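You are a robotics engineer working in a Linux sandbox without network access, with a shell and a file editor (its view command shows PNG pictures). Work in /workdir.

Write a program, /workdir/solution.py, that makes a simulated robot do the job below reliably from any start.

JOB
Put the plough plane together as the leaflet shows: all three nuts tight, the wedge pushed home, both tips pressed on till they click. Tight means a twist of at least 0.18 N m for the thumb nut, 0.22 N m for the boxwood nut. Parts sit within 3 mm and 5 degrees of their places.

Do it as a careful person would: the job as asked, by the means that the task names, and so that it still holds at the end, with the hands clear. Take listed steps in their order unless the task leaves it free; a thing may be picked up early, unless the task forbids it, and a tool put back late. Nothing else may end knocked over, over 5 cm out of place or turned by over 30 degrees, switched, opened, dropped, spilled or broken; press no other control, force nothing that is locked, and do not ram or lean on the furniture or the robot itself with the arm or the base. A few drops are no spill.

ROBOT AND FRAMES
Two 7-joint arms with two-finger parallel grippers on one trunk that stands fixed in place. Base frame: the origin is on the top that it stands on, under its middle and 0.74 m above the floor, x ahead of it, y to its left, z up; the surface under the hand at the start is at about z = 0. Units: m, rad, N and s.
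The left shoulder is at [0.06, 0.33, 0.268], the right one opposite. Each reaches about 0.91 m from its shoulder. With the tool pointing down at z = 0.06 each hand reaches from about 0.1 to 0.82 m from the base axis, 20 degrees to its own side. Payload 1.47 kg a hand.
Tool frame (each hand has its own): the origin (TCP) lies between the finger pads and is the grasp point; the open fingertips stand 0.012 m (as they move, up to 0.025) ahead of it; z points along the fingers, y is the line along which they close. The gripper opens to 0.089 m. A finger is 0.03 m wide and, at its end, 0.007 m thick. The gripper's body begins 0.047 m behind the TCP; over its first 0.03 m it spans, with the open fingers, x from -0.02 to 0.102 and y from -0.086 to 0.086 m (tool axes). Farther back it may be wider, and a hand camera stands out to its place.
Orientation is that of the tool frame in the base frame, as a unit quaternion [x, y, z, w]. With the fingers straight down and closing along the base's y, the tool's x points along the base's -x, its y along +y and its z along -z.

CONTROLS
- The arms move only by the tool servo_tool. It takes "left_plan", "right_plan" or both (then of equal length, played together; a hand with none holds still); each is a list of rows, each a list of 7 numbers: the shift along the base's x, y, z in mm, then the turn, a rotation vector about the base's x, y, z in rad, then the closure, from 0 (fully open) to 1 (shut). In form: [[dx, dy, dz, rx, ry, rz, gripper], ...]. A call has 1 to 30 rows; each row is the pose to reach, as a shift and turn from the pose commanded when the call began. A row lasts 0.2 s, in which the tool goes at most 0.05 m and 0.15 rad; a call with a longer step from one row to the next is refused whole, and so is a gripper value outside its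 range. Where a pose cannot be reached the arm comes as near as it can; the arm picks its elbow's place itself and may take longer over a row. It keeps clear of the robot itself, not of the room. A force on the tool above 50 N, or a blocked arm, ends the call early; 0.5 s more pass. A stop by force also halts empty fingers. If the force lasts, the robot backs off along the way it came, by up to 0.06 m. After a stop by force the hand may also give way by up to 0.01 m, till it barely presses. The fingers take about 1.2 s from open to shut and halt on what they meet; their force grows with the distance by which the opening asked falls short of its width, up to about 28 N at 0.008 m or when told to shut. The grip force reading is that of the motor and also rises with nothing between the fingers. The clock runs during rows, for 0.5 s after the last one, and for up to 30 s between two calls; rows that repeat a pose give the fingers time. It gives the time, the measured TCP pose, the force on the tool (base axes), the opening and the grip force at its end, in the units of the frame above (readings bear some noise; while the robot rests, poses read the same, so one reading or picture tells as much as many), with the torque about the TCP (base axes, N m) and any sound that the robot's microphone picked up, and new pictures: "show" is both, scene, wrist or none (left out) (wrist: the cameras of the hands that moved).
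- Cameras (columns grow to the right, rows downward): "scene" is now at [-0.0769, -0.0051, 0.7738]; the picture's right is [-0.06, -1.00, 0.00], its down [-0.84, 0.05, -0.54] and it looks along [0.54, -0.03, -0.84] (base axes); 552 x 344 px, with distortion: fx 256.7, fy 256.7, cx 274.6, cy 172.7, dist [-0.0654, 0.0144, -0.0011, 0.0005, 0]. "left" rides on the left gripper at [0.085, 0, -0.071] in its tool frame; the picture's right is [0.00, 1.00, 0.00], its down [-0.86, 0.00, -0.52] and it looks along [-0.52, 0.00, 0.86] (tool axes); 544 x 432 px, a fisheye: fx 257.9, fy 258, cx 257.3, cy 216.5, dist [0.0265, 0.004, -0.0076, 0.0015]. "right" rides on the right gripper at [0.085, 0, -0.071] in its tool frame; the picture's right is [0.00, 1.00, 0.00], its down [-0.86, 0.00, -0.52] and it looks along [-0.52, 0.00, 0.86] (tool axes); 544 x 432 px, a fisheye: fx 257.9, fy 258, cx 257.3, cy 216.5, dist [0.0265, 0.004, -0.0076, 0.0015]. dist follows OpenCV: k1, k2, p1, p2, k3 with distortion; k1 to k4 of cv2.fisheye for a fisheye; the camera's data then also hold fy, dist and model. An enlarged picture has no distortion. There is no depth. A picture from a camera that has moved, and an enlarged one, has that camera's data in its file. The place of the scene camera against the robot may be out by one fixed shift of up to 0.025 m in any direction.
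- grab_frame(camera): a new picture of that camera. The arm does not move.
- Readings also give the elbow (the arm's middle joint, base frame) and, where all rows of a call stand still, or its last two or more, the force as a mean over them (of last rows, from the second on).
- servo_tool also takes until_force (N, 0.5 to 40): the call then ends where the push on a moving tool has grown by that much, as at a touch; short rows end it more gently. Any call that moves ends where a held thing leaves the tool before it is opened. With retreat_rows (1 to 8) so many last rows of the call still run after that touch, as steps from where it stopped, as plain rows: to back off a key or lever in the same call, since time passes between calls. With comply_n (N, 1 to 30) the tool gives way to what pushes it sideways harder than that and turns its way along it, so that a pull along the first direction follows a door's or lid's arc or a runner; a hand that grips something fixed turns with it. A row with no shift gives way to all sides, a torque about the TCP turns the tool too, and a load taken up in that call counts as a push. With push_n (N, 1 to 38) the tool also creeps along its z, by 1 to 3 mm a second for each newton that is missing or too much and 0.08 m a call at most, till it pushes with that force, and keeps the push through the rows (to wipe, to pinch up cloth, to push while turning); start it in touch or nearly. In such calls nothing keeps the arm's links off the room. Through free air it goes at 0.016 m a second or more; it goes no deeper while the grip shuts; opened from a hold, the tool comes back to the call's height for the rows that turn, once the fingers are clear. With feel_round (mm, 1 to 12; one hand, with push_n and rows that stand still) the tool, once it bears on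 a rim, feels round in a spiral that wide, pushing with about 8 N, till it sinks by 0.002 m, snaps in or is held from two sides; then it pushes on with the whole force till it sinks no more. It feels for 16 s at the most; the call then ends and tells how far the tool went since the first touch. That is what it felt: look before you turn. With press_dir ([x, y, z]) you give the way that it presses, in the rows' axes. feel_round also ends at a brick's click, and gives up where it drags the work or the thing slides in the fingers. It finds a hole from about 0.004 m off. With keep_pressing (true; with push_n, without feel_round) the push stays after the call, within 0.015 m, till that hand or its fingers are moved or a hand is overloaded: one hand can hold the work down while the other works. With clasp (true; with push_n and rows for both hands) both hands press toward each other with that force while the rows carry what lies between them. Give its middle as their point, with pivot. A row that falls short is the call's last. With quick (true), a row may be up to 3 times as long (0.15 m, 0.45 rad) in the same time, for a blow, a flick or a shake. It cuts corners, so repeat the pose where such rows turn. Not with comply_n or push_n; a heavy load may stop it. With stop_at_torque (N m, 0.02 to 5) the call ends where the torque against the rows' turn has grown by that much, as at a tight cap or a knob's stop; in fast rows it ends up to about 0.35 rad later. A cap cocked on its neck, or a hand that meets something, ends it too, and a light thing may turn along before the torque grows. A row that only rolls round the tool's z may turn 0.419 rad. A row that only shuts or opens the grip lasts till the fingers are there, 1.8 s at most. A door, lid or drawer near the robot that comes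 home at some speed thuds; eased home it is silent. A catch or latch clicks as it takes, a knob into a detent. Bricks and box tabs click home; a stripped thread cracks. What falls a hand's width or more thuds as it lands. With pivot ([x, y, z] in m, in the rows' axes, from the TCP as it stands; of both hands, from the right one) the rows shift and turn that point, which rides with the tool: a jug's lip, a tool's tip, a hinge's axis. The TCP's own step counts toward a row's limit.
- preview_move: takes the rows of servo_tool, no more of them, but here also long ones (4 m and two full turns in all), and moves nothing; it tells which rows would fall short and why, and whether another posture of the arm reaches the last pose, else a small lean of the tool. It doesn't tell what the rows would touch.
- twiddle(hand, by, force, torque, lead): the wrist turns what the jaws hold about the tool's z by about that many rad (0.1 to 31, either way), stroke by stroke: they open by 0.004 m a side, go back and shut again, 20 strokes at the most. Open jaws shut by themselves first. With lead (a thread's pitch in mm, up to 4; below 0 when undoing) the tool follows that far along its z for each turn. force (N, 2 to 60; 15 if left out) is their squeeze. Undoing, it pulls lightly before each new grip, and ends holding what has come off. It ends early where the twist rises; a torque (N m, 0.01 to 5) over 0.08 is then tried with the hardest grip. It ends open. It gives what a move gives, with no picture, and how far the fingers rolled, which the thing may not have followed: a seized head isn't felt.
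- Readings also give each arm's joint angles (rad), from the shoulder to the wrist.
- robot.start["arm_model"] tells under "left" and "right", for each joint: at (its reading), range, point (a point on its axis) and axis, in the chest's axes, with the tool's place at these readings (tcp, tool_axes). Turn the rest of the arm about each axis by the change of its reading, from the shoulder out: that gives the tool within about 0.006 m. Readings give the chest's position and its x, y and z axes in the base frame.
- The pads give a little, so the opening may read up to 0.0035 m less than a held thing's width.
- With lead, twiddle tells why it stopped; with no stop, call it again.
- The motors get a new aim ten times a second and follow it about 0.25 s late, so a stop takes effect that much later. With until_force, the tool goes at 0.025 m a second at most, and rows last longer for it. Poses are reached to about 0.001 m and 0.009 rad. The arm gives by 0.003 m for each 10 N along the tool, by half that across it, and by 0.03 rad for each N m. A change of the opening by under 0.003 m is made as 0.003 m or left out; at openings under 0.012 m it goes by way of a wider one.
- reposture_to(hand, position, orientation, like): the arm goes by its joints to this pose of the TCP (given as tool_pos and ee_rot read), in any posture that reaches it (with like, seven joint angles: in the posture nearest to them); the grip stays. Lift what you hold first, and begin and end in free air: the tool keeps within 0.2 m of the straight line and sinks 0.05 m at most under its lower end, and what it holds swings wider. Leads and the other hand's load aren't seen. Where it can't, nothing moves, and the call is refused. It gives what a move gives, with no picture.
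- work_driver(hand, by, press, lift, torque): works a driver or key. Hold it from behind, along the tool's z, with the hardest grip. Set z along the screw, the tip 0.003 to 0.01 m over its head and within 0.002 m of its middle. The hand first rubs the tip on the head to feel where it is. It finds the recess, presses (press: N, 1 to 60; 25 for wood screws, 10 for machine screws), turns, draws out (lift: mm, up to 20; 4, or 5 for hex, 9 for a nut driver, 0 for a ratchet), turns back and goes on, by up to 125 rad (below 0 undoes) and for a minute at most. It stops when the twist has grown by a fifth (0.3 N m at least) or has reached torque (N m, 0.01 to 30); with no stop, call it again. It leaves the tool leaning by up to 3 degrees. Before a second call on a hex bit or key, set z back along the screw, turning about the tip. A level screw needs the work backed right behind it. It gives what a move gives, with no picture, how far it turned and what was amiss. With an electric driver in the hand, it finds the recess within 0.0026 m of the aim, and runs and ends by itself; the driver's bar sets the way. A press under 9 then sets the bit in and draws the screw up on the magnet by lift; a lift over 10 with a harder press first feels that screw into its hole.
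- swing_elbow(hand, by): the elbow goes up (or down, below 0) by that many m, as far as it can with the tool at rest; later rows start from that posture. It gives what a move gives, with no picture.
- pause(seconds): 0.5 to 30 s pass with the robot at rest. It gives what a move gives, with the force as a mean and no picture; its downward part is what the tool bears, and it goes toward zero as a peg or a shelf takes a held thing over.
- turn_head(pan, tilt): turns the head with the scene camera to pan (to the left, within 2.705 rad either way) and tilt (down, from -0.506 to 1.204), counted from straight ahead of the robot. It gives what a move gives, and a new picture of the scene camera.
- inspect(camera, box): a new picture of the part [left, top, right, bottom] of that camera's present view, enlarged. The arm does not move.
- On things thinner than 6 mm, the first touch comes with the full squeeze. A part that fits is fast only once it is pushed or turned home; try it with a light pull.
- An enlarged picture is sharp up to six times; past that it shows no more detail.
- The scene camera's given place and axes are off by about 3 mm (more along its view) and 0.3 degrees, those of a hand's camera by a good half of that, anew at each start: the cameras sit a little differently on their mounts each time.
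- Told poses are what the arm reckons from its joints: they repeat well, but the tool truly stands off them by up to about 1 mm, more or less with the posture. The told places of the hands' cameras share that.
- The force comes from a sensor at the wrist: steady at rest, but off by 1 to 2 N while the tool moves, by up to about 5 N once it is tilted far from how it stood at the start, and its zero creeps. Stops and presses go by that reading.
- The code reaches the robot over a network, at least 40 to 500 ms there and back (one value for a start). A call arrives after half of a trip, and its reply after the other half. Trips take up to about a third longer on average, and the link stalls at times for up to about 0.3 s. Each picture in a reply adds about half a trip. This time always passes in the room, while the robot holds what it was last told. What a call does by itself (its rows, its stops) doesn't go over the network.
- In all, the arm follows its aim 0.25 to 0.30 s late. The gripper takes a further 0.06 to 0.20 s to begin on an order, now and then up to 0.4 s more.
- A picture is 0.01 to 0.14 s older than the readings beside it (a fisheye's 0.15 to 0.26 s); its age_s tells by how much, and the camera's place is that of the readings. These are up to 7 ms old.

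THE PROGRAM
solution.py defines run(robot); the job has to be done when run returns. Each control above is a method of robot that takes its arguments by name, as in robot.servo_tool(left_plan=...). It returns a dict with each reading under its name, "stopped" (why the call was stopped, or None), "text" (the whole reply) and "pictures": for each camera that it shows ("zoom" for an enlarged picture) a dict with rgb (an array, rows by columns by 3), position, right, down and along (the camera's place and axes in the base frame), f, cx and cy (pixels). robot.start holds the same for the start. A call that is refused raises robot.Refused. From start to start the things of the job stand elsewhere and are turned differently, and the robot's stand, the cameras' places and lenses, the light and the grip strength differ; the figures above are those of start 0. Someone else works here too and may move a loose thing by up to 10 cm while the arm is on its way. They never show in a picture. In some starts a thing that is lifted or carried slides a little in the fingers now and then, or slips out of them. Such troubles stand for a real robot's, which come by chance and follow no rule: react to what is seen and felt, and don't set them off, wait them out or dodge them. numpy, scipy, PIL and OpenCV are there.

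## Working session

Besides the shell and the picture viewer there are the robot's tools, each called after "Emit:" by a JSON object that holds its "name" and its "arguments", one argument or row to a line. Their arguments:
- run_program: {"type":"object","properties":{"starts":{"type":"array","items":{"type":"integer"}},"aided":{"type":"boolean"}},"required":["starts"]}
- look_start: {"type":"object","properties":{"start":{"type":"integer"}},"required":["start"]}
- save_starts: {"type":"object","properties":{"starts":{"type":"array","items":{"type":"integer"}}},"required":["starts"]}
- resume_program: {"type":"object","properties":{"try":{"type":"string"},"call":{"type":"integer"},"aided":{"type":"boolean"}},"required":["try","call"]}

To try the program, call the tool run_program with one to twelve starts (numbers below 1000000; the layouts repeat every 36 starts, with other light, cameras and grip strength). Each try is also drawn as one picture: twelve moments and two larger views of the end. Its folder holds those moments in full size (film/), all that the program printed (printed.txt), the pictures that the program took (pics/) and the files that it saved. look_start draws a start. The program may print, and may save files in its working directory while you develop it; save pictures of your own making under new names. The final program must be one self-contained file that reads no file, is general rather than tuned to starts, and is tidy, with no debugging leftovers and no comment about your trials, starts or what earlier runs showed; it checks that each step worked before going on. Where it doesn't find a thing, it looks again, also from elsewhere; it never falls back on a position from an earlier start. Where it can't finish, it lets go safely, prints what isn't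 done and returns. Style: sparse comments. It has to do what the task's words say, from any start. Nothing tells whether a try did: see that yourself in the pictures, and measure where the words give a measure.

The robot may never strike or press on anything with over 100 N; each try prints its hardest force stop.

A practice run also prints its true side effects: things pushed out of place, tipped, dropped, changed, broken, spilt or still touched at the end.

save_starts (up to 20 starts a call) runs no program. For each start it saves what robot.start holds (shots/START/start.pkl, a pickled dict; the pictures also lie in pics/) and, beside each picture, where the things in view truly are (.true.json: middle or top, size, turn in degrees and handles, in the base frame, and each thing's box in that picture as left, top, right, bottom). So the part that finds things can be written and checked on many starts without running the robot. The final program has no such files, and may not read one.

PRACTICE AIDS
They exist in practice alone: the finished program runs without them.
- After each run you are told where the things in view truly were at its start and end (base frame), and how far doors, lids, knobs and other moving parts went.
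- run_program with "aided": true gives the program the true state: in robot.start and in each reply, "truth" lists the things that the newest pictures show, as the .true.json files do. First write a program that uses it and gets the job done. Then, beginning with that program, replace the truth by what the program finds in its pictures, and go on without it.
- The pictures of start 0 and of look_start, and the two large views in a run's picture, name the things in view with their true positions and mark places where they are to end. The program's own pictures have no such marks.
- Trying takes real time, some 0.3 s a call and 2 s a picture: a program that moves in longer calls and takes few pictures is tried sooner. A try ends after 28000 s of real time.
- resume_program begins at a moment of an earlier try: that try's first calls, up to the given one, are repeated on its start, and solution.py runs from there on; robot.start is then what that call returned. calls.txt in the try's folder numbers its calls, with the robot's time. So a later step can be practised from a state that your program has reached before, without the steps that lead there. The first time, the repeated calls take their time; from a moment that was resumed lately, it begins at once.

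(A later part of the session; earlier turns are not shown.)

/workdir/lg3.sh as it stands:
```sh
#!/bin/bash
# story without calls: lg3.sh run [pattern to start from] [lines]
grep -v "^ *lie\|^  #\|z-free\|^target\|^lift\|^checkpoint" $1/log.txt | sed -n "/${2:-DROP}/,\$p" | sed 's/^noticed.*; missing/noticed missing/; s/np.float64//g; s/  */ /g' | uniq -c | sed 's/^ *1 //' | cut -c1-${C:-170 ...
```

Emit:
{"name": "run_program", "arguments": {
  "starts": [208,209,210,211,212,213,214,215,216,217]
}}

```text
start 208: the program ran to its end; ended at 670 s after 287 calls; force stops 0; side effects: none; picture: runs/048_start208/film.png
truly, at the start (base frame, m): plough stock middle [0.689, 0.094, 0.02], turned 80.0 degrees; wedge middle [0.479, 0.103, 0.006], turned -104.0 degrees; depth stop middle [0.329, -0.2, 0.009], turned -145.0 degrees; spacer collar middle [0.725, -0.13, 0.006], turned -55.0 degrees; brass washer middle [0.305, 0.035, 0.019], turned -180.0 degrees; spacer collar middle [0.805, -0.215, 0.006], turned 145.0 degrees; brass washer middle [0.25, 0.035, 0.019], turned -180.0 degrees; thumb nut middle [0.399, 0.107, 0.008], turned 10.0 degrees; boxwood nut middle [0.15, -0.088, 0.008], turned -86.0 degrees; arm tip middle [0.439, -0.137, 0.009], turned 116.0 degrees; boxwood nut middle [0.24, -0.022, 0.008], turned 75.0 degrees; arm tip middle [0.301, 0.104, 0.009], turned 177.0 degrees; leaflet middle [0.493, -0.357, 0.133], turned 178.0 degrees; plough fence middle [0.5, -0.056, 0.061], turned -180.0 degrees
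truly, at the end (base frame, m): plough stock middle [0.499, -0.036, 0.07], turned -180.0 degrees; wedge middle [0.474, -0.015, 0.065], turned -50.0 degrees; depth stop middle [0.5, -0.038, 0.086], turned -180.0 degrees; brass washer middle [0.559, -0.036, 0.082], turned -165.0 degrees; brass washer middle [0.44, -0.036, 0.082], turned -164.0 degrees; thumb nut middle [0.499, -0.032, 0.09], turned 141.0 degrees; boxwood nut middle [0.439, -0.036, 0.092], turned 84.0 degrees; arm tip middle [0.559, -0.035, 0.113], turned 161.0 degrees; boxwood nut middle [0.559, -0.035, 0.092], turned -82.0 degrees; arm tip middle [0.439, -0.036, 0.113], turned 178.0 degrees; leaflet middle [0.493, -0.357, 0.133], turned 178.0 degrees
With the depth stop: the depth stop was not caught by the fingers.
The plough plane is assembled.

start 209: the program ran to its end; ended at 692 s after 315 calls; force stops 0; side effects: none; picture: runs/048_start209/film.png
truly, at the start (base frame, m): plough stock middle [0.749, -0.078, 0.02], turned 32.0 degrees; wedge middle [0.49, -0.198, 0.006], turned -40.0 degrees; depth stop middle [0.436, 0.027, 0.021], turned -7.0 degrees; spacer collar middle [0.352, -0.15, 0.006], turned 61.0 degrees; brass washer middle [0.305, 0.035, 0.019], turned -180.0 degrees; spacer collar middle [0.425, 0.033, 0.006], turned 128.0 degrees; brass washer middle [0.25, 0.035, 0.019], turned -180.0 degrees; thumb nut middle [0.354, 0.123, 0.008], turned 30.0 degrees; boxwood nut middle [0.186, -0.228, 0.008], turned 85.0 degrees; arm tip middle [0.432, 0.148, 0.009], turned 44.0 degrees; boxwood nut middle [0.271, -0.042, 0.008], turned -18.0 degrees; arm tip middle [0.404, -0.128, 0.009], turned 127.0 degrees; plough fence middle [0.5, -0.056, 0.061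], turned -180.0 degrees; leaflet middle [0.491, -0.375, 0.133], turned 179.0 degrees
truly, at the end (base frame, m): plough stock middle [0.501, -0.035, 0.07], turned -180.0 degrees; wedge middle [0.476, -0.015, 0.065], turned -50.0 degrees; depth stop middle [0.501, -0.037, 0.086], turned 180.0 degrees; spacer collar middle [0.441, -0.035, 0.044], turned 76.0 degrees; brass washer middle [0.561, -0.035, 0.082], turned -166.0 degrees; spacer collar middle [0.561, -0.035, 0.044], turned -158.0 degrees; brass washer middle [0.441, -0.035, 0.082], turned -164.0 degrees; thumb nut middle [0.501, -0.031, 0.09], turned 162.0 degrees; boxwood nut middle [0.441, -0.035, 0.092], turned -73.0 degrees; arm tip middle [0.441, -0.035, 0.113], turned 29.0 degrees; boxwood nut middle [0.561, -0.035, 0.092], turned 153.0 degrees; arm tip middle [0.561, -0.035, 0.113], turned -172.0 degrees; leaflet middle [0.491, -0.375, 0.133], turned 179.0 degrees
With the spacer collar: no hand can get at the spacer collar.
With the depth stop: the part slipped out of the fingers.
The plough plane is assembled.

start 210: the program ran to its end; ended at 675 s after 283 calls; force stops 0; side effects: none; picture: runs/048_start210/film.png
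truly, at the start (base frame, m): plough stock middle [0.295, -0.117, 0.02], turned 88.0 degrees; wedge middle [0.126, -0.039, 0.006], turned -27.0 degrees; depth stop middle [0.597, 0.184, 0.009], turned -141.0 degrees; spacer collar middle [0.267, 0.098, 0.006], turned -174.0 degrees; brass washer middle [0.695, -0.035, 0.019], turned 0.0 degrees; spacer collar middle [0.499, -0.049, 0.006], turned -1.0 degrees; brass washer middle [0.75, -0.035, 0.019], turned 0.0 degrees; thumb nut middle [0.604, 0.233, 0.008], turned -166.0 degrees; boxwood nut middle [0.393, -0.098, 0.008], turned -135.0 degrees; arm tip middle [0.351, 0.142, 0.009], turned 134.0 degrees; boxwood nut middle [0.494, 0.214, 0.008], turned -92.0 degrees; arm tip middle [0.514, -0.102, 0.009], turned -99.0 degrees; leaflet middle [0.48, 0.374, 0.133], turned -2.0 degrees; plough fence middle [0.5, 0.056, 0.061], turned 0.0 degrees
truly, at the end (base frame, m): plough stock middle [0.5, 0.035, 0.07], turned 0.0 degrees; wedge middle [0.525, 0.015, 0.065], turned 130.0 degrees; depth stop middle [0.5, 0.038, 0.086], turned 0.0 degrees; spacer collar middle [0.56, 0.035, 0.044], turned 157.0 degrees; brass washer middle [0.44, 0.035, 0.082], turned 17.0 degrees; spacer collar middle [0.44, 0.035, 0.044], turned 14.0 degrees; brass washer middle [0.56, 0.034, 0.082], turned 0.0 degrees; thumb nut middle [0.5, 0.031, 0.09], turned -34.0 degrees; boxwood nut middle [0.44, 0.034, 0.092], turned 22.0 degrees; arm tip middle [0.56, 0.035, 0.113], turned 104.0 degrees; boxwood nut middle [0.56, 0.035, 0.092], turned 50.0 degrees; arm tip middle [0.44, 0.034, 0.113], turned -84.0 degrees; leaflet middle [0.48, 0.374, 0.133], turned -2.0 degrees
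With the thumb nut: the thumb nut is not where it was.
The plough plane is assembled.

start 211: the program ran to its end; ended at 651 s after 299 calls; force stops 0; side effects: none; picture: runs/048_start211/film.png
truly, at the start (base frame, m): plough stock middle [0.695, 0.188, 0.02], turned 33.0 degrees; wedge middle [0.624, 0.032, 0.006], turned -12.0 degrees; depth stop middle [0.242, -0.23, 0.009], turned -62.0 degrees; spacer collar middle [0.838, 0.032, 0.006], turned -89.0 degrees; brass washer middle [0.305, 0.035, 0.019], turned -180.0 degrees; spacer collar middle [0.596, -0.176, 0.006], turned -128.0 degrees; brass washer middle [0.25, 0.035, 0.019], turned 180.0 degrees; thumb nut middle [0.32, -0.023, 0.008], turned 79.0 degrees; boxwood nut middle [0.477, -0.135, 0.008], turned 172.0 degrees; arm tip middle [0.491, 0.045, 0.009], turned 75.0 degrees; boxwood nut middle [0.382, 0.05, 0.008], turned -48.0 degrees; arm tip middle [0.364, -0.183, 0.009], turned 178.0 degrees; plough fence middle [0.5, -0.056, 0.061], turned 180.0 degrees; leaflet middle [0.566, -0.361, 0.133], turned 175.0 degrees
truly, at the end (base frame, m): plough stock middle [0.499, -0.035, 0.07], turned 180.0 degrees; wedge middle [0.475, -0.014, 0.065], turned -50.0 degrees; depth stop middle [0.499, -0.037, 0.086], turned 179.0 degrees; spacer collar middle [0.44, -0.035, 0.044], turned -118.0 degrees; brass washer middle [0.559, -0.035, 0.082], turned -164.0 degrees; spacer collar middle [0.56, -0.034, 0.044], turned -113.0 degrees; brass washer middle [0.439, -0.035, 0.082], turned -164.0 degrees; thumb nut middle [0.499, -0.03, 0.09], turned -105.0 degrees; boxwood nut middle [0.559, -0.034, 0.092], turned 13.0 degrees; arm tip middle [0.559, -0.034, 0.113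], turned -2.0 degrees; boxwood nut middle [0.439, -0.034, 0.092], turned 77.0 degrees; arm tip middle [0.439, -0.034, 0.113], turned 161.0 degrees; leaflet middle [0.566, -0.361, 0.133], turned 175.0 degrees
The plough plane is assembled.

start 212: the program ran to its end; ended at 698 s after 276 calls; force stops 0; side effects: none; picture: runs/048_start212/film.png
truly, at the start (base frame, m): plough stock middle [0.796, 0.014, 0.02], turned -165.0 degrees; wedge middle [0.565, -0.181, 0.006], turned 4.0 degrees; depth stop middle [0.34, -0.049, 0.009], turned -51.0 degrees; spacer collar middle [0.634, 0.026, 0.006], turned -176.0 degrees; brass washer middle [0.305, 0.035, 0.019], turned -180.0 degrees; spacer collar middle [0.675, -0.123, 0.006], turned -174.0 degrees; brass washer middle [0.25, 0.035, 0.019], turned 180.0 degrees; thumb nut middle [0.52, 0.028, 0.008], turned 115.0 degrees; boxwood nut middle [0.384, -0.14, 0.008], turned -129.0 degrees; arm tip middle [0.46, -0.12, 0.009], turned 66.0 degrees; boxwood nut middle [0.23, -0.08, 0.008], turned 152.0 degrees; arm tip middle [0.433, 0.02, 0.009], turned 75.0 degrees; plough fence middle [0.5, -0.056, 0.061], turned 180.0 degrees; leaflet middle [0.516, -0.346, 0.133], turned -172.0 degrees
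truly, at the end (base frame, m): plough stock middle [0.501, -0.036, 0.07], turned -180.0 degrees; wedge middle [0.476, -0.015, 0.065], turned -50.0 degrees; depth stop middle [0.501, -0.038, 0.086], turned -180.0 degrees; spacer collar middle [0.561, -0.036, 0.044], turned 125.0 degrees; brass washer middle [0.561, -0.036, 0.082], turned -165.0 degrees; spacer collar middle [0.441, -0.036, 0.044], turned 172.0 degrees; brass washer middle [0.441, -0.036, 0.082], turned -164.0 degrees; thumb nut middle [0.501, -0.032, 0.09], turned 142.0 degrees; boxwood nut middle [0.561, -0.035, 0.092], turned 59.0 degrees; arm tip middle [0.561, -0.035, 0.113], turned 126.0 degrees; boxwood nut middle [0.441, -0.036, 0.092], turned -37.0 degrees; arm tip middle [0.441, -0.036, 0.113], turned 45.0 degrees; leaflet middle [0.516, -0.346, 0.133], turned -172.0 degrees
The plough plane is assembled.

start 213: the program ran to its end; ended at 694 s after 332 calls; force stops 0; side effects: none; picture: runs/048_start213/film.png
truly, at the start (base frame, m): plough stock middle [0.248, -0.093, 0.02], turned 81.0 degrees; wedge middle [0.316, 0.2, 0.006], turned 66.0 degrees; depth stop middle [0.785, 0.079, 0.009], turned 14.0 degrees; spacer collar middle [0.407, -0.052, 0.006], turned -42.0 degrees; brass washer middle [0.695, -0.035, 0.019], turned 0.0 degrees; spacer collar middle [0.153, 0.172, 0.006], turned -154.0 degrees; brass washer middle [0.75, -0.035, 0.019], turned 0.0 degrees; thumb nut middle [0.626, 0.165, 0.008], turned 105.0 degrees; boxwood nut middle [0.346, 0.071, 0.008], turned -146.0 degrees; arm tip middle [0.569, -0.022, 0.009], turned 103.0 degrees; boxwood nut middle [0.536, 0.16, 0.008], turned 62.0 degrees; arm tip middle [0.515, -0.112, 0.009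], turned 7.0 degrees; plough fence middle [0.5, 0.056, 0.061], turned 0.0 degrees; leaflet middle [0.595, 0.354, 0.133], turned -1.0 degrees
truly, at the end (base frame, m): plough stock middle [0.5, 0.036, 0.07], turned 0.0 degrees; wedge middle [0.525, 0.015, 0.065], turned 130.0 degrees; depth stop middle [0.5, 0.038, 0.086], turned 0.0 degrees; spacer collar middle [0.44, 0.035, 0.044], turned 0.0 degrees; brass washer middle [0.441, 0.035, 0.082], turned 15.0 degrees; spacer collar middle [0.56, 0.035, 0.044], turned 144.0 degrees; brass washer middle [0.561, 0.036, 0.082], turned 13.0 degrees; thumb nut middle [0.5, 0.031, 0.09], turned -141.0 degrees; boxwood nut middle [0.56, 0.035, 0.092], turned 10.0 degrees; arm tip middle [0.44, 0.035, 0.113], turned -153.0 degrees; boxwood nut middle [0.44, 0.035, 0.092], turned -156.0 degrees; arm tip middle [0.56, 0.035, 0.113], turned 6.0 degrees; leaflet middle [0.595, 0.354, 0.133], turned -1.0 degrees
With the spacer collar: the part slipped out of the fingers.
With the stock: the part slipped out of the fingers.
The plough plane is assembled.

start 214: the program ran to its end; ended at 651 s after 296 calls; force stops 0; side effects: none; picture: runs/048_start214/film.png
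truly, at the start (base frame, m): plough stock middle [0.695, -0.066, 0.02], turned 96.0 degrees; wedge middle [0.505, 0.123, 0.006], turned 156.0 degrees; depth stop middle [0.363, -0.156, 0.009], turned 178.0 degrees; spacer collar middle [0.75, 0.084, 0.006], turned 33.0 degrees; brass washer middle [0.205, 0.035, 0.019], turned -180.0 degrees; spacer collar middle [0.644, 0.126, 0.006], turned 59.0 degrees; brass washer middle [0.15, 0.035, 0.019], turned 180.0 degrees; thumb nut middle [0.256, 0.042, 0.008], turned 60.0 degrees; boxwood nut middle [0.1, 0.125, 0.008], turned -46.0 degrees; arm tip middle [0.434, -0.143, 0.009], turned 122.0 degrees; boxwood nut middle [0.214, -0.125, 0.008], turned -153.0 degrees; arm tip middle [0.348, 0.038, 0.009], turned 6.0 degrees; leaflet middle [0.477, -0.361, 0.133], turned 175.0 degrees; plough fence middle [0.4, -0.056, 0.061], turned 180.0 degrees
truly, at the end (base frame, m): plough stock middle [0.401, -0.036, 0.07], turned -180.0 degrees; wedge middle [0.376, -0.015, 0.065], turned -50.0 degrees; depth stop middle [0.401, -0.038, 0.086], turned -180.0 degrees; spacer collar middle [0.341, -0.035, 0.044], turned -13.0 degrees; brass washer middle [0.461, -0.035, 0.082], turned -158.0 degrees; spacer collar middle [0.461, -0.036, 0.044], turned 29.0 degrees; brass washer middle [0.341, -0.035, 0.082], turned -173.0 degrees; thumb nut middle [0.401, -0.032, 0.09], turned 132.0 degrees; boxwood nut middle [0.341, -0.035, 0.092], turned 109.0 degrees; arm tip middle [0.341, -0.035, 0.113], turned 107.0 degrees; boxwood nut middle [0.461, -0.036, 0.092], turned 19.0 degrees; arm tip middle [0.461, -0.036, 0.113], turned -69.0 degrees; leaflet middle [0.477, -0.361, 0.133], turned 175.0 degrees
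With the brass washer: the part slipped out of the fingers.
With the brass washer: the brass washer is not on its seat.
The plough plane is assembled.

start 215: the program ran to its end; ended at 650 s after 286 calls; force stops 0; side effects: none; picture: runs/048_start215/film.png
truly, at the start (base frame, m): plough stock middle [0.356, -0.141, 0.02], turned 3.0 degrees; wedge middle [0.19, 0.138, 0.006], turned 44.0 degrees; depth stop middle [0.554, 0.209, 0.019], turned 17.0 degrees; spacer collar middle [0.57, -0.042, 0.006], turned -159.0 degrees; brass washer middle [0.695, -0.035, 0.019], turned 0.0 degrees; spacer collar middle [0.471, 0.227, 0.006], turned -106.0 degrees; brass washer middle [0.75, -0.035, 0.019], turned 0.0 degrees; thumb nut middle [0.567, 0.189, 0.008], turned -71.0 degrees; boxwood nut middle [0.777, 0.294, 0.008], turned -150.0 degrees; arm tip middle [0.439, -0.041, 0.009], turned -127.0 degrees; boxwood nut middle [0.635, 0.179, 0.008], turned -22.0 degrees; arm tip middle [0.499, 0.17, 0.009], turned -87.0 degrees; plough fence middle [0.5, 0.056, 0.061], turned 0.0 degrees; leaflet middle [0.436, 0.376, 0.133], turned 2.0 degrees
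truly, at the end (base frame, m): plough stock middle [0.5, 0.036, 0.07], turned 0.0 degrees; wedge middle [0.525, 0.015, 0.065], turned 130.0 degrees; depth stop middle [0.5, 0.038, 0.086], turned 1.0 degrees; spacer collar middle [0.441, 0.036, 0.044], turned -144.0 degrees; brass washer middle [0.44, 0.036, 0.082], turned 20.0 degrees; spacer collar middle [0.561, 0.035, 0.044], turned -121.0 degrees; brass washer middle [0.56, 0.035, 0.082], turned 0.0 degrees; thumb nut middle [0.5, 0.031, 0.09], turned 43.0 degrees; boxwood nut middle [0.56, 0.036, 0.092], turned -40.0 degrees; arm tip middle [0.44, 0.035, 0.113], turned -22.0 degrees; boxwood nut middle [0.44, 0.035, 0.092], turned 91.0 degrees; arm tip middle [0.56, 0.036, 0.113], turned -102.0 degrees; leaflet middle [0.436, 0.376, 0.133], turned 2.0 degrees
The plough plane is assembled.

start 216: the program ran to its end; ended at 699 s after 306 calls; force stops 0; side effects: none; picture: runs/048_start216/film.png
truly, at the start (base frame, m): plough stock middle [0.263, -0.154, 0.02], turned 114.0 degrees; wedge middle [0.143, 0.099, 0.006], turned 92.0 degrees; depth stop middle [0.709, 0.168, 0.009], turned -152.0 degrees; spacer collar middle [0.521, -0.037, 0.006], turned -166.0 degrees; brass washer middle [0.695, -0.035, 0.019], turned 0.0 degrees; spacer collar middle [0.48, -0.15, 0.006], turned -21.0 degrees; brass washer middle [0.75, -0.035, 0.019], turned 0.0 degrees; thumb nut middle [0.793, -0.181, 0.008], turned 29.0 degrees; boxwood nut middle [0.631, -0.141, 0.008], turned 112.0 degrees; arm tip middle [0.605, 0.191, 0.009], turned 164.0 degrees; boxwood nut middle [0.67, 0.168, 0.008], turned 92.0 degrees; arm tip middle [0.63, 0.105, 0.009], turned 80.0 degrees; plough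 fence middle [0.5, 0.056, 0.061], turned 0.0 degrees; leaflet middle [0.596, 0.364, 0.133], turned 3.0 degrees
truly, at the end (base frame, m): plough stock middle [0.501, 0.036, 0.07], turned 0.0 degrees; wedge middle [0.525, 0.015, 0.065], turned 130.0 degrees; depth stop middle [0.501, 0.038, 0.086], turned 0.0 degrees; spacer collar middle [0.44, 0.035, 0.044], turned 150.0 degrees; brass washer middle [0.441, 0.035, 0.082], turned 16.0 degrees; spacer collar middle [0.561, 0.035, 0.044], turned -20.0 degrees; brass washer middle [0.561, 0.035, 0.082], turned 12.0 degrees; thumb nut middle [0.501, 0.031, 0.09], turned 120.0 degrees; boxwood nut middle [0.56, 0.036, 0.092], turned -99.0 degrees; arm tip middle [0.56, 0.036, 0.113], turned 150.0 degrees; boxwood nut middle [0.44, 0.036, 0.092], turned -155.0 degrees; arm tip middle [0.44, 0.036, 0.113], turned 22.0 degrees; leaflet middle [0.596, 0.364, 0.133], turned 3.0 degrees
With the stock: the stock is not where it was.
The plough plane is assembled.

start 217: the program ran to its end; ended at 721 s after 342 calls; force stops 0; side effects: none; picture: runs/048_start217/film.png
truly, at the start (base frame, m): plough stock middle [0.301, 0.102, 0.02], turned 106.0 degrees; wedge middle [0.384, -0.094, 0.006], turned 62.0 degrees; depth stop middle [0.679, -0.074, 0.015], turned -129.0 degrees; spacer collar middle [0.554, -0.058, 0.006], turned 138.0 degrees; brass washer middle [0.695, -0.035, 0.019], turned 0.0 degrees; spacer collar middle [0.291, -0.198, 0.006], turned -130.0 degrees; brass washer middle [0.75, -0.035, 0.019], turned 0.0 degrees; thumb nut middle [0.569, 0.161, 0.008], turned -22.0 degrees; boxwood nut middle [0.82, 0.17, 0.008], turned 123.0 degrees; arm tip middle [0.729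, -0.181, 0.009], turned -129.0 degrees; boxwood nut middle [0.642, 0.037, 0.008], turned 174.0 degrees; arm tip middle [0.505, 0.158, 0.009], turned 123.0 degrees; leaflet middle [0.422, 0.35, 0.133], turned 0.0 degrees; plough fence middle [0.5, 0.056, 0.061], turned 0.0 degrees
truly, at the end (base frame, m): plough stock middle [0.499, 0.035, 0.07], turned 0.0 degrees; wedge middle [0.524, 0.015, 0.065], turned 130.0 degrees; depth stop middle [0.499, 0.037, 0.086], turned -1.0 degrees; spacer collar middle [0.44, 0.036, 0.044], turned 154.0 degrees; brass washer middle [0.44, 0.036, 0.082], turned 16.0 degrees; spacer collar middle [0.56, 0.035, 0.044], turned -130.0 degrees; brass washer middle [0.56, 0.035, 0.082], turned 14.0 degrees; thumb nut middle [0.499, 0.031, 0.09], turned 33.0 degrees; boxwood nut middle [0.559, 0.035, 0.092], turned -50.0 degrees; arm tip middle [0.559, 0.035, 0.113], turned -114.0 degrees; boxwood nut middle [0.439, 0.035, 0.092], turned 1.0 degrees; arm tip middle [0.439, 0.035, 0.113], turned 123.0 degrees; leaflet middle [0.422, 0.35, 0.133], turned 0.0 degrees
With the wedge: the wedge does not go in.
The plough plane is assembled.
```

```bash
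cd /workdir; for s in 208:"pick depth" 217:"pick wedge" 214:"pick brass" 209:"pick spacer"; do echo "=== $s"; C=190 ./lg3.sh runs/048_start${s%%:*} "${s#*:}" 34; done
```

```text
=== 208:pick depth
== pick depth stop [ 0.32 -0.20 -0.00] [((0.95), 'left', (0, 0)), ((1.07), 'left', (-0.25, 0))]
look depth stop [2.61 1.59 0.00] 0.22 0.96 tilt 0.0 
FAILED the depth stop was not caught by the fingers ['pick:1866', 'take:1700', 'lose:1620']
noticed missing []
== pick depth stop [ 0.30 -0.13 -0.00] [((0.55), 'left', (0, 0)), ((0.81), 'left', (0, 0))]
look depth stop [-0.22 -0.60 -0.00] -0.18 0.8 tilt 0.0 
held [-0.51 -0.01 -0.57] 0.65 0.81 free [-0.35 -0.07 -0.17] [-0.53 -0.44 0.02] 0.77
feel 0 in by 7.0
gap depth stop [-0.21 0.00 -0.19] 0.81 
== pick thumb nut [ 0.40 0.11 -0.00] [((0.16), 'left', (0, 0)), ((0.17), 'left', (0, 0))]
look thumb nut [ 2.43 0.32 -0.00] 0.0 0.6 tilt 0.0 
held [-0.44 0.60 -0.20] -0.0 0.55 free [-0.19 0.17 -0.16] [ 0.62 -0.16 -0.00] 0.58
 stud [ 0.25 0.21 -0.00] 0.73
touch at [0.00 0.00 5.84]
pull -4.1
 stud [0.00 0.00 0.00] 0.0
gap thumb nut [-0.00 -0.00 0.28] 0.69 
== pick brass washer [0.30 0.03 0.02] [((0.0), 'left', (0, 0)), ((0.0), 'left', (0, 0))]
look brass washer [ 2.78 0.82 -0.00] -0.0 0.92 tilt 0.0 
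held [-0.40 0.31 -0.26] -0.0 0.95 free [ 0.23 -0.00 0.24] [-0.14 0.33 0.00] 0.95
feel 0 in by 7.0
gap brass washer [-0.00 -0.00 1.07] 0.89 
== pick brass washer [0.25 0.04 0.02] [((0.0), 'left', (0, 0)), ((0.01), 'left', (0, 0))]
look brass washer [ 0.61 -0.04 -0.00] -0.0 0.92 tilt 0.0 
held [-0.85 0.24 0.48] 0.0 0.97 free [-0.26 -0.01 -0.27] [-0.05 -0.41 0.00] 0.97
feel 0 in by 7.0
gap brass washer [0.23 0.23 0.20] 0.91 
== pick boxwood nut [ 0.24 -0.02 0.00] [((0.03), 'left', (0, 0)), ((0.28), 'left', (0, 0))]
look boxwood nut [-0.49 -0.11 0.00] -0.0 0.62 tilt 0.0 
held [0.66 0.37 1.19] 0.0 0.61 free [0.14 0.03 0.11] [ 0.14 0.36 -0.00] 0.61
feel 0 in by 6.0
touch at [ 0.00 -0.00 11.12]
pull -4.9
gap boxwood nut [0.05 0.01 0.76] 0.62 
=== 217:pick wedge
== pick wedge [ 0.38 -0.09 -0.00] [((0.84), 'right', (0, 0.006)), ((0.98), 'right', (0, 0))]
look wedge [ 2.56 -2.76 -0.00] 0.24 0.71 tilt 0.0 
held [-0.50 0.40 -0.26] 0.48 0.87 free [-0.16 0.01 -0.43] [-0.00 -0.57 0.01] 0.84
feel 0 in by 5.16
feel 1 in by 4.39
feel 2 in by 3.82
feel 3 in by 4.01
feel 4 in by 4.77
feel 5 in by 4.58
feel 6 in by 4.97
feel 7 in by 5.16
feel 8 in by 4.97
FAILED the wedge does not go in ['enter_wedge:2149', 'feel_in:1999']
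held [ 0.59 -0.12 0.65] 0.13 0.83 free [ 0.06 -0.01 -0.09] [ 0.00 -0.31 -0.04] 0.82
feel 0 in by 18.0
pushed to -2.79
gap wedge [-2.26 -0.51 0.00] 0.95 
== pick arm tip [ 0.50 0.16 -0.00] [((0.0), 'right', (0, 0)), ((0.01), 'right', (0, 0))]
look arm tip [ 1.97 -2.55 -0.00] 0.0 0.99 tilt 0.0 
held [-2.25 -0.04 -3.00] -0.0 0.86 free [ 0.89 -0.01 0.90] [-0.07 0.39 -0.00] 0.91
feel 0 in by 3.0
feel 1 in by 3.57
feel 2 in by 2.05
feel 3 in by 2.24
feel 4 in by 2.05
feel 5 in by 7.0
tip at [-1.06 0.95 -2.79]
gap arm tip [-0.07 0.07 0.59] 0.8 
== pick arm tip [ 0.73 -0.18 0.00] [((0.0), 'right', (0, 0)), ((0.01), 'right', (0, 0))]
look arm tip [ 1.05 -0.13 -0.00] 0.0 0.99 tilt 0.0 
held [ 0.50 0.00 -0.00] 0.0 0.83 free [-1.51 0.05 -1.79] [ 0.25 0.61 -0.00] 0.92
feel 0 in by 7.0
tip at [-1.01 0.64 -0.28]
gap arm tip [ 0.02 -0.03 0.28] 0.77 
=== 214:pick brass
== pick brass washer [0.20 0.03 0.02] [((0.0), 'left', (0, 0)), ((0.0), 'left', (0, 0))]
look brass washer [-0.02 -0.02 0.00] -0.0 0.91 tilt 0.0 
held [ 0.41 -0.46 0.41] 0.0 0.92 free [-0.12 -0.03 -0.12] [-0.55 -0.15 -0.00] 0.93
feel 0 in by 7.0
gap brass washer [-0.25 -0.26 0.69] 0.9 
== pick brass washer [0.15 0.03 0.02] [((0.21), 'left', (0, 0)), ((0.34), 'left', (0, 0))]
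look brass washer [ 0.21 -0.46 0.00] -0.0 0.9 tilt 0.0 
FAILED the part slipped out of the fingers ['slide_on:2007', 'bring:1924', 'go:1510', 'travel:1057', 'follow:871', 'servo:848', 'check_hold:863']
gap brass washer [-0.22 -0.14 -1.97] 0.2 
pressed to [ 0.50 0.19 -3.88]
FAILED the brass washer is not on its seat ['tamp:2046', 'lose:1620']
noticed missing []
== pick brass washer [ 0.25 -0.01 0.00] [((0.46), 'left', (0, 0.006)), ((0.81), 'left', (0, 0))]
look brass washer [ 0.43 -0.56 0.00] -0.0 0.87 tilt 0.0 
held [ 0.06 -0.46 0.40] 0.0 0.93 free [-0.13 -0.00 -0.15] [-0.10 -0.26 0.00] 0.93
feel 0 in by 7.0
gap brass washer [0.15 0.09 1.18] 0.86 
== pick boxwood nut [ 0.21 -0.12 0.00] [((0.0), 'left', (0, 0)), ((0.01), 'left', (0, 0))]
look boxwood nut [ 0.83 -1.79 0.00] -0.0 0.65 tilt 0.0 
held [ 1.47 -0.22 0.89] -0.0 0.6 free [0.17 0.00 0.13] [ 0.07 0.35 -0.00] 0.6
feel 0 in by 6.0
round [-0.12 1.77 11.04]
touch at [-0.06 0.88 11.04]
pull -5.7
gap boxwood nut [0.17 0.03 0.90] 0.5 
== pick boxwood nut [ 0.10 0.13 -0.00] []
look boxwood nut [-0.32 -3.90 0.00] -0.0 0.6 tilt 0.0 
== pick boxwood nut [ 0.22 -0.13 -0.00] [((0.0), 'left', (0, 0)), ((0.01), 'left', (0, 0))]
look boxwood nut [-0.40 0.22 0.00] -0.0 0.64 tilt 0.0 
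held [-0.45 0.06 -0.39] 0.0 0.6 free [1.76 0.19 1.35] [0.68 0.89 0.00] 0.58
feel 0 in by 6.0
touch at [0.00 0.00 9.97]
pull -8.1
gap boxwood nut [ 0.19 -0.04 0.76] 0.61 
=== 209:pick spacer
== pick spacer collar [ 0.43 0.03 -0.00] []
calib left [ 0.47 -1.97 -0.70] 0.98
look spacer collar [-0.42 -1.52 0.00] 0.0 0.5 tilt 0.0 
FAILED no hand can get at the spacer collar ['pick:1870', 'take:1675']
== pick spacer collar [0.42 0.03 0.00] []
look depth stop [-10.13 -2.82 10.70] 0.63 0.8 tilt 1.31 
look depth stop [0.18 0.02 0.45] -0.38 0.75 tilt 0.42 
== pick spacer collar [0.42 0.03 0.00] [((0.16), 'left', (0, 0)), ((0.48), 'left', (0, 0))]
look spacer collar [0.92 0.09 0.00] -0.0 0.69 tilt 0.0 
fence [-1.23 -0.99 -0.00] -0.02 0.68
held [-0.44 0.05 0.33] -0.0 0.76 free [0.03 0.05 0.03] [ 0.36 0.01 -0.00] 0.77
feel 0 in by 7.0
gap spacer collar [-0.12 -0.22 1.09] 0.56 
== pick spacer collar [ 0.35 -0.15 0.00] [((0.0), 'left', (0, 0)), ((0.01), 'left', (0, 0))]
look spacer collar [ 2.01 -0.54 0.00] -0.0 0.69 tilt 0.0 
held [0.19 0.01 1.09] -0.0 0.74 free [0.08 0.03 0.06] [ 0.26 0.16 -0.00] 0.73
feel 0 in by 7.0
gap spacer collar [-0.12 -0.12 0.37] 0.59 
== pick stock [ 0.75 -0.08 0.00] [((1.61), 'right', (0.15, 0)), ((1.87), 'right', (0.3, 0))]
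calib right [ 1.09 -0.41 -1.10] 0.99
look stock [-2.44 -1.86 0.00] 0.08 0.85 tilt 0.0 
held [ 1.15 0.23 -6.58] -0.01 0.7 free [0.43 0.00 0.15] [0.16 1.99 0.10] 0.81
feel 0 in by -1.6
feel 1 in by 1.83
feel 2 in by 7.0
gap stock [ 0.13 2.53 21.99] 0.32 
pressed to [ 1.34 5.33 54.56]
pressed to [0.84 5.13 0.26]
== pick depth stop [ 0.50 0.15 -0.00] [((0.89), 'left', (0, 0)), ((1.01), 'left', (0, 0))]
look depth stop [1.73 0.12 0.00] 0.31 0.93 tilt 0.0 
FAILED the part slipped out of the fingers ['slide_on:2007', 'bring:1924', 'go:1510', 'travel:1057', 'follow:871', 'servo:848', 'check_hold:863']
noticed missing []
== pick depth stop [ 0.48 0.05 -0.00] [((0.69), 'left', (0, 0)), ((0.9), 'right', (0, 0))]
look depth stop [-0.16 -0.45 0.00] 0.09 0.96 tilt 0.0 
```

```bash
cd /workdir && grep -n "pick stock" runs/048_start209/log.txt; sed -n "$(grep -n 'pick stock' runs/048_start209/log.txt | head -1 | cut -d: -f1),+42p" runs/048_start209/log.txt | cut -c1-210; echo; sed -n "$(grep -n 'pick wedge' runs/048_start217/log.txt | head -1 | cut -d: -f1),+22p" runs/048_start217/log.txt | cut -c1-210; grep -A14 "wedge does not go in" runs/048_start217/log.txt | cut -c1-210
```

```text
86:== pick stock [ 0.75 -0.08  0.00] [(np.float64(1.61), 'right', (0.15, 0)), (np.float64(1.87), 'right', (0.3, 0))]
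== pick stock [ 0.75 -0.08  0.00] [(np.float64(1.61), 'right', (0.15, 0)), (np.float64(1.87), 'right', (0.3, 0))]
  #60 t134.0 r297 servo left_plan=17 p[0.3321,0.5167,0.438] F[-0.2,0.2,-0.1] T[-0.04,-0.02,0.0] w0.0456 g0.0
calib right [ 1.09 -0.41 -1.10] 0.99
  #63 t138.6 r306 servo right_plan=15 p[0.7493,-0.0816,0.0878] F[0.4,0.0,0.4] T[0.0,0.07,0.0] w0.0887 g0.1
  #64 t140.0 r307 servo right_plan=1 p[0.7491,-0.0819,0.0875] F[0.4,0.1,0.5] T[-0.02,0.08,0.01] w0.052 g0.1
look stock [-2.44 -1.86  0.00] 0.08 0.85 tilt 0.0 
  #66 t142.8 r311 servo right_plan=6 until_force=6 p[0.7489,-0.0811,0.0426] F[0.4,-0.1,0.6] T[0.01,0.08,0.01] w0.052 g0.0
  #67 t144.6 r314 servo right_plan=1 p[0.7492,-0.0811,0.0427] F[0.7,0.2,0.6] T[0.11,-0.11,-0.02] w0.0439 g27.7
  #68 t150.4 r328 servo right_plan=23 p[0.5001,-0.0318,0.1796] F[-0.3,-0.1,-2.2] T[0.01,-0.04,0.0] w0.0439 g28.1
held [ 1.15  0.23 -6.58] -0.01 0.7 free [0.43 0.00 0.15] [0.16 1.99 0.10] 0.81
target [-3.20  3.03 -0.00] 0.79 0.88
  z-free [-0.07  0.09 -0.02] 0.88
  #70 t151.9 r334 servo right_plan=2 p[0.4987,-0.0289,0.1669] F[-0.6,0.3,-1.9] T[-0.05,-0.1,0.01] w0.0439 g27.5
  #71 t153.3 r337 servo right_plan=5 until_force=5 p[0.4986,-0.0289,0.1638] F[-0.2,-0.1,-2.6] T[0.02,-0.03,0.0] w0.0439 g27.5 stopped in row 4 (right hand): the force on the tool changed by as much as was asked
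feel 0 in by -1.6
  #72 t154.2 r339 servo right_plan=1 p[0.4987,-0.0286,0.1674] F[-0.4,0.1,-2.2] T[-0.01,-0.06,0.0] w0.0439 g27.7
  #73 t155.0 r340 servo right_plan=1 p[0.4997,-0.029,0.1668] F[-0.6,0.3,-2.3] T[-0.05,-0.08,0.0] w0.0439 g27.7
  #74 t156.7 r343 servo right_plan=5 until_force=5 p[0.5002,-0.0293,0.1603] F[-0.4,0.2,-2.2] T[-0.02,-0.06,0.0] w0.0439 g27.9 stopped in row 5 (right hand): the force on the tool changed by as much as was asked
feel 1 in by 1.83
  #75 t157.5 r345 servo right_plan=1 p[0.5,-0.0285,0.1649] F[0.0,0.0,-2.4] T[0.0,0.0,0.0] w0.0439 g28.0
  #76 t158.3 r346 servo right_plan=1 p[0.4976,-0.0287,0.1669] F[-0.1,0.2,-2.6] T[-0.02,-0.01,0.0] w0.0439 g28.1
  #77 t159.9 r350 servo right_plan=5 until_force=5 p[0.4982,-0.0298,0.1554] F[1.6,-1.6,-1.6] T[-0.09,-0.16,-0.09] w0.0439 g27.8
feel 2 in by 7.0
  #78 t161.4 r354 servo right_plan=12 until_force=18 p[0.498,-0.029,0.1532] F[0.5,-0.8,-2.2] T[-0.08,-0.09,-0.06] w0.0439 g27.6 stopped in row 4 (right hand): the force on the tool changed by as much as was ask
lift 0.0 short by [ 1.63  0.43 54.03]
  #79 t162.8 r358 servo right_plan=12 until_force=18 p[0.4981,-0.0292,0.1529] F[0.6,-1.0,-2.4] T[-0.04,-0.07,-0.06] w0.0439 g27.6 stopped in row 4 (right hand): the force on the tool changed by as much as was a
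lift 0.0 short by [ 1.73  0.23 53.73]
  #80 t164.1 r361 servo right_plan=12 until_force=18 p[0.4982,-0.0291,0.1525] F[2.6,-0.9,-2.4] T[-0.04,-0.1,-0.05] w0.0439 g28.2 stopped in row 4 (right hand): the force on the tool changed by as much as was as
lift 0.0 short by [ 1.83  0.33 53.33]
  #81 t165.5 r363 servo right_plan=12 until_force=18 p[0.498,-0.0289,0.1524] F[0.5,-1.0,-1.9] T[-0.09,-0.05,-0.07] w0.0439 g27.7 stopped in row 4 (right hand): the force on the tool changed by as much as was as
lift 0.0 short by [ 1.63  0.53 53.23]
  #82 t166.7 r365 servo right_plan=1 p[0.4971,-0.0286,0.1526] F[-0.2,0.0,-0.3] T[0.0,-0.03,0.0] w0.0517 g0.0
  #83 t167.5 r367 servo right_plan=1 p[0.4971,-0.0291,0.1746] F[-0.6,0.0,-0.3] T[0.0,-0.07,0.0] w0.0517 g0.0
target [ 4.03 -4.62  0.00] -0.8 0.94
  z-free [0.50 0.82 2.67] 0.93
gap stock [ 0.13  2.53 21.99] 0.32  
  #85 t170.4 r372 servo right_plan=1 p[0.4977,-0.0292,0.1814] F[-0.6,-0.3,-0.2] T[0.04,-0.08,-0.01] w0.0517 g0.1
  #86 t171.8 r373 servo right_plan=1 p[0.4977,-0.0287,0.1818] F[-0.8,-0.1,-0.5] T[0.01,-0.1,-0.01] w0.0129 g0.1
  #87 t172.8 r374 servo right_plan=2 p[0.5012,-0.032,0.1815] F[-0.1,0.0,0.1] T[0.0,-0.01,0.0] w0.0129 g0.0
  #88 t175.3 r377 servo right_plan=23 until_force=15 p[0.5011,-0.027,0.1595] F[-0.2,-0.1,0.4] T[0.02,-0.02,0.0] w0.0129 g0.8 stopped in row 10 (right hand): the force on the tool changed by as much as was asked
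pressed to [ 1.34  5.33 54.56]
  #89 t176.2 r378 servo right_plan=1 p[0.5009,-0.0281,0.192] F[0.3,0.3,0.2] T[-0.05,0.05,0.0] w0.0129 g0.0
  #90 t177.0 r380 servo right_plan=1 p[0.5013,-0.0278,0.192] F[-0.1,0.0,0.2] T[-0.01,-0.01,-0.01] w0.0129 g0.1

== pick wedge [ 0.38 -0.09 -0.00] [(np.float64(0.84), 'right', (0, 0.006)), (np.float64(0.98), 'right', (0, 0))]
  #251 t581.9 r1309 servo right_plan=20 p[0.3649,-0.1225,0.0715] F[-1.0,-0.1,-0.2] T[0.0,-0.17,0.01] w0.046 g0.0
  #252 t583.2 r1312 servo right_plan=1 p[0.3648,-0.1225,0.0713] F[-1.1,-0.2,-0.1] T[0.03,-0.17,0.01] w0.0279 g0.0
look wedge [ 2.56 -2.76 -0.00] 0.24 0.71 tilt 0.0 
  #254 t585.9 r1317 servo right_plan=6 until_force=6 p[0.3681,-0.1241,0.0263] F[-0.9,0.2,-0.2] T[-0.02,-0.15,0.01] w0.0279 g0.0
  #255 t587.2 r1318 servo right_plan=1 p[0.3679,-0.1242,0.0261] F[-0.9,0.1,-0.2] T[-0.02,-0.14,0.0] w0.0208 g28.3
  #256 t591.2 r1325 servo right_plan=15 p[0.6003,-0.0738,0.0854] F[-0.8,0.0,-0.5] T[-0.01,-0.13,0.01] w0.0208 g27.4
held [-0.50  0.40 -0.26] 0.48 0.87 free [-0.16  0.01 -0.43] [-0.00 -0.57  0.01] 0.84
target [-0.14  0.89  0.00] 0.31 0.76
  z-free [-0.42 -0.50  1.69] 0.85
  #258 t592.9 r1330 servo right_plan=3 p[0.5867,-0.0592,0.0846] F[-1.0,-0.1,-0.4] T[0.0,-0.17,0.0] w0.0208 g27.3
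  #259 t595.7 r1334 servo right_plan=20 until_force=2 p[0.5812,-0.052,0.0849] F[-1.2,0.2,-0.6] T[-0.04,-0.19,0.0] w0.0208 g28.0 stopped in row 11 (right hand): the force on the tool changed by as much as was as
feel 0 in by 5.16
  #260 t596.6 r1336 servo right_plan=1 p[0.5831,-0.0551,0.0847] F[-0.9,0.0,-0.4] T[-0.01,-0.14,0.0] w0.0208 g28.0
  #261 t597.5 r1337 servo right_plan=1 p[0.5876,-0.0599,0.0834] F[-0.9,-0.1,-0.4] T[0.0,-0.15,0.0] w0.0208 g28.0
  #262 t600.2 r1343 servo right_plan=20 until_force=2 p[0.581,-0.0532,0.0831] F[-0.9,-0.8,-0.6] T[-0.03,-0.12,0.06] w0.0208 g27.7 stopped in row 11 (right hand): the force on the tool changed by as much as was 
feel 1 in by 4.39
  #263 t601.2 r1345 servo right_plan=1 p[0.5838,-0.056,0.0829] F[-0.7,0.1,-0.5] T[-0.03,-0.11,0.0] w0.0208 g28.0
  #264 t602.1 r1346 servo right_plan=1 p[0.588,-0.0605,0.0867] F[-1.1,0.0,-0.5] T[-0.02,-0.17,0.0] w0.0208 g27.7
  #265 t604.9 r1352 servo right_plan=20 until_force=2 p[0.5814,-0.0536,0.0859] F[-1.1,-0.6,-0.4] T[-0.04,-0.13,0.05] w0.0208 g27.8 stopped in row 11 (right hand): the force on the tool changed by as much as was
feel 2 in by 3.82
  #266 t605.7 r1354 servo right_plan=1 p[0.5844,-0.0571,0.0858] F[-0.6,0.3,-0.4] T[-0.05,-0.1,0.0] w0.0208 g27.9
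  #267 t606.6 r1355 servo right_plan=1 p[0.5874,-0.0604,0.0818] F[-0.8,0.2,-0.3] T[-0.03,-0.13,0.0] w0.0208 g27.4
FAILED the wedge does not go in ['enter_wedge:2149', 'feel_in:1999']
  #285 t635.3 r1403 servo right_plan=2 p[0.5907,-0.065,0.0898] F[-0.9,0.2,-0.3] T[-0.04,-0.13,0.0] w0.0208 g28.2
  #286 t636.2 r1404 servo right_plan=1 p[0.601,-0.0742,0.0868] F[-1.4,0.1,-0.2] T[-0.02,-0.22,0.0] w0.0208 g27.6
held [ 0.59 -0.12  0.65] 0.13 0.83 free [ 0.06 -0.01 -0.09] [ 0.00 -0.31 -0.04] 0.82
target [0.37 1.78 0.00] 0.59 0.78
  z-free [-0.23 -0.37  1.17] 0.84
  #288 t637.9 r1408 servo right_plan=3 p[0.5878,-0.059,0.0839] F[-0.9,0.0,-0.3] T[0.0,-0.14,-0.01] w0.0208 g28.1
  #289 t642.5 r1418 servo right_plan=20 until_force=2 p[0.5725,-0.0414,0.0839] F[-0.9,0.2,-0.2] T[-0.03,-0.15,-0.01] w0.0208 g28.1
feel 0 in by 18.0
  #290 t645.0 r1425 servo right_plan=9 until_force=5 p[0.5563,-0.0221,0.084] F[-0.5,0.2,0.0] T[-0.06,-0.18,-0.02] w0.0208 g28.0
  #291 t646.4 r1428 servo right_plan=1 p[0.5563,-0.0222,0.0839] F[-1.0,0.1,-0.1] T[-0.02,-0.16,-0.01] w0.0269 g0.1
  #292 t647.4 r1430 servo right_plan=1 p[0.5568,-0.0232,0.1058] F[-1.1,0.2,-0.2] T[-0.05,-0.17,0.01] w0.0269 g0.0
  #293 t648.2 r1431 servo right_plan=1 p[0.5794,-0.0487,0.1057] F[-1.3,0.7,-0.2] T[-0.1,-0.21,-0.01] w0.0269 g0.1
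  #294 t649.7 r1433 servo right_plan=1 p[0.58,-0.0497,0.1057] F[-1.0,0.3,-0.3] T[-0.07,-0.15,0.0] w0.0 g22.9
  #295 t650.9 r1434 servo right_plan=3 p[0.5802,-0.0497,0.0777] F[-1.0,0.2,0.0] T[-0.04,-0.16,0.01] w0.0 g22.6
```

```bash
cd /workdir && ls runs/048_start209/o*.jpg | head -20; ls runs/048_start217/o*bring.jpg | tail -4; cat mont.py | head -20
```

```text
runs/048_start209/o020_look.jpg
runs/048_start209/o023_look.jpg
runs/048_start209/o027_look.jpg
runs/048_start209/o036_look.jpg
runs/048_start209/o041_bring.jpg
runs/048_start209/o047_gap.jpg
runs/048_start209/o049_look.jpg
runs/048_start209/o053_bring.jpg
runs/048_start209/o059_gap.jpg
runs/048_start209/o065_look.jpg
runs/048_start209/o069_bring.jpg
runs/048_start209/o084_gap.jpg
runs/048_start209/o100_look.jpg
runs/048_start209/o112_look.jpg
runs/048_start209/o116_bring.jpg
runs/048_start209/o122_gap.jpg
runs/048_start209/o125_look.jpg
runs/048_start209/o129_bring.jpg
runs/048_start209/o161_gap.jpg
runs/048_start209/o164_look.jpg
runs/048_start217/o257_bring.jpg
runs/048_start217/o287_bring.jpg
runs/048_start217/o306_bring.jpg
runs/048_start217/o334_bring.jpg
import sys
from PIL import Image
def mont(files,out,cols=3,size=None):
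    ims=[Image.open(f).convert('RGB') if isinstance(f,str) else Image.fromarray(f) for f in files]
    if size: ims=[i.resize((size,int(size*i.height/i.width)),Image.LANCZOS) for i in ims]
    w=max(i.width for i in ims);h=max(i.height for i in ims)
    rows=(len(ims)+cols-1)//cols
    M=Image.new('RGB',(w*cols,h*rows))
    for k,i in enumerate(ims): M.paste(i,((k%cols)*w,(k//cols)*h))
    M.save(out)
if __name__=='__main__':
    mont(sys.argv[4:],sys.argv[1],int(sys.argv[2]),int(sys.argv[3]) or None)
```

```bash
cd /workdir && python3 mont.py /tmp/m.jpg 2 700 runs/048_start209/o069_bring.jpg runs/048_start209/o084_gap.jpg runs/048_start217/o257_bring.jpg runs/048_start217/o287_bring.jpg
```

```text
(no output)
```

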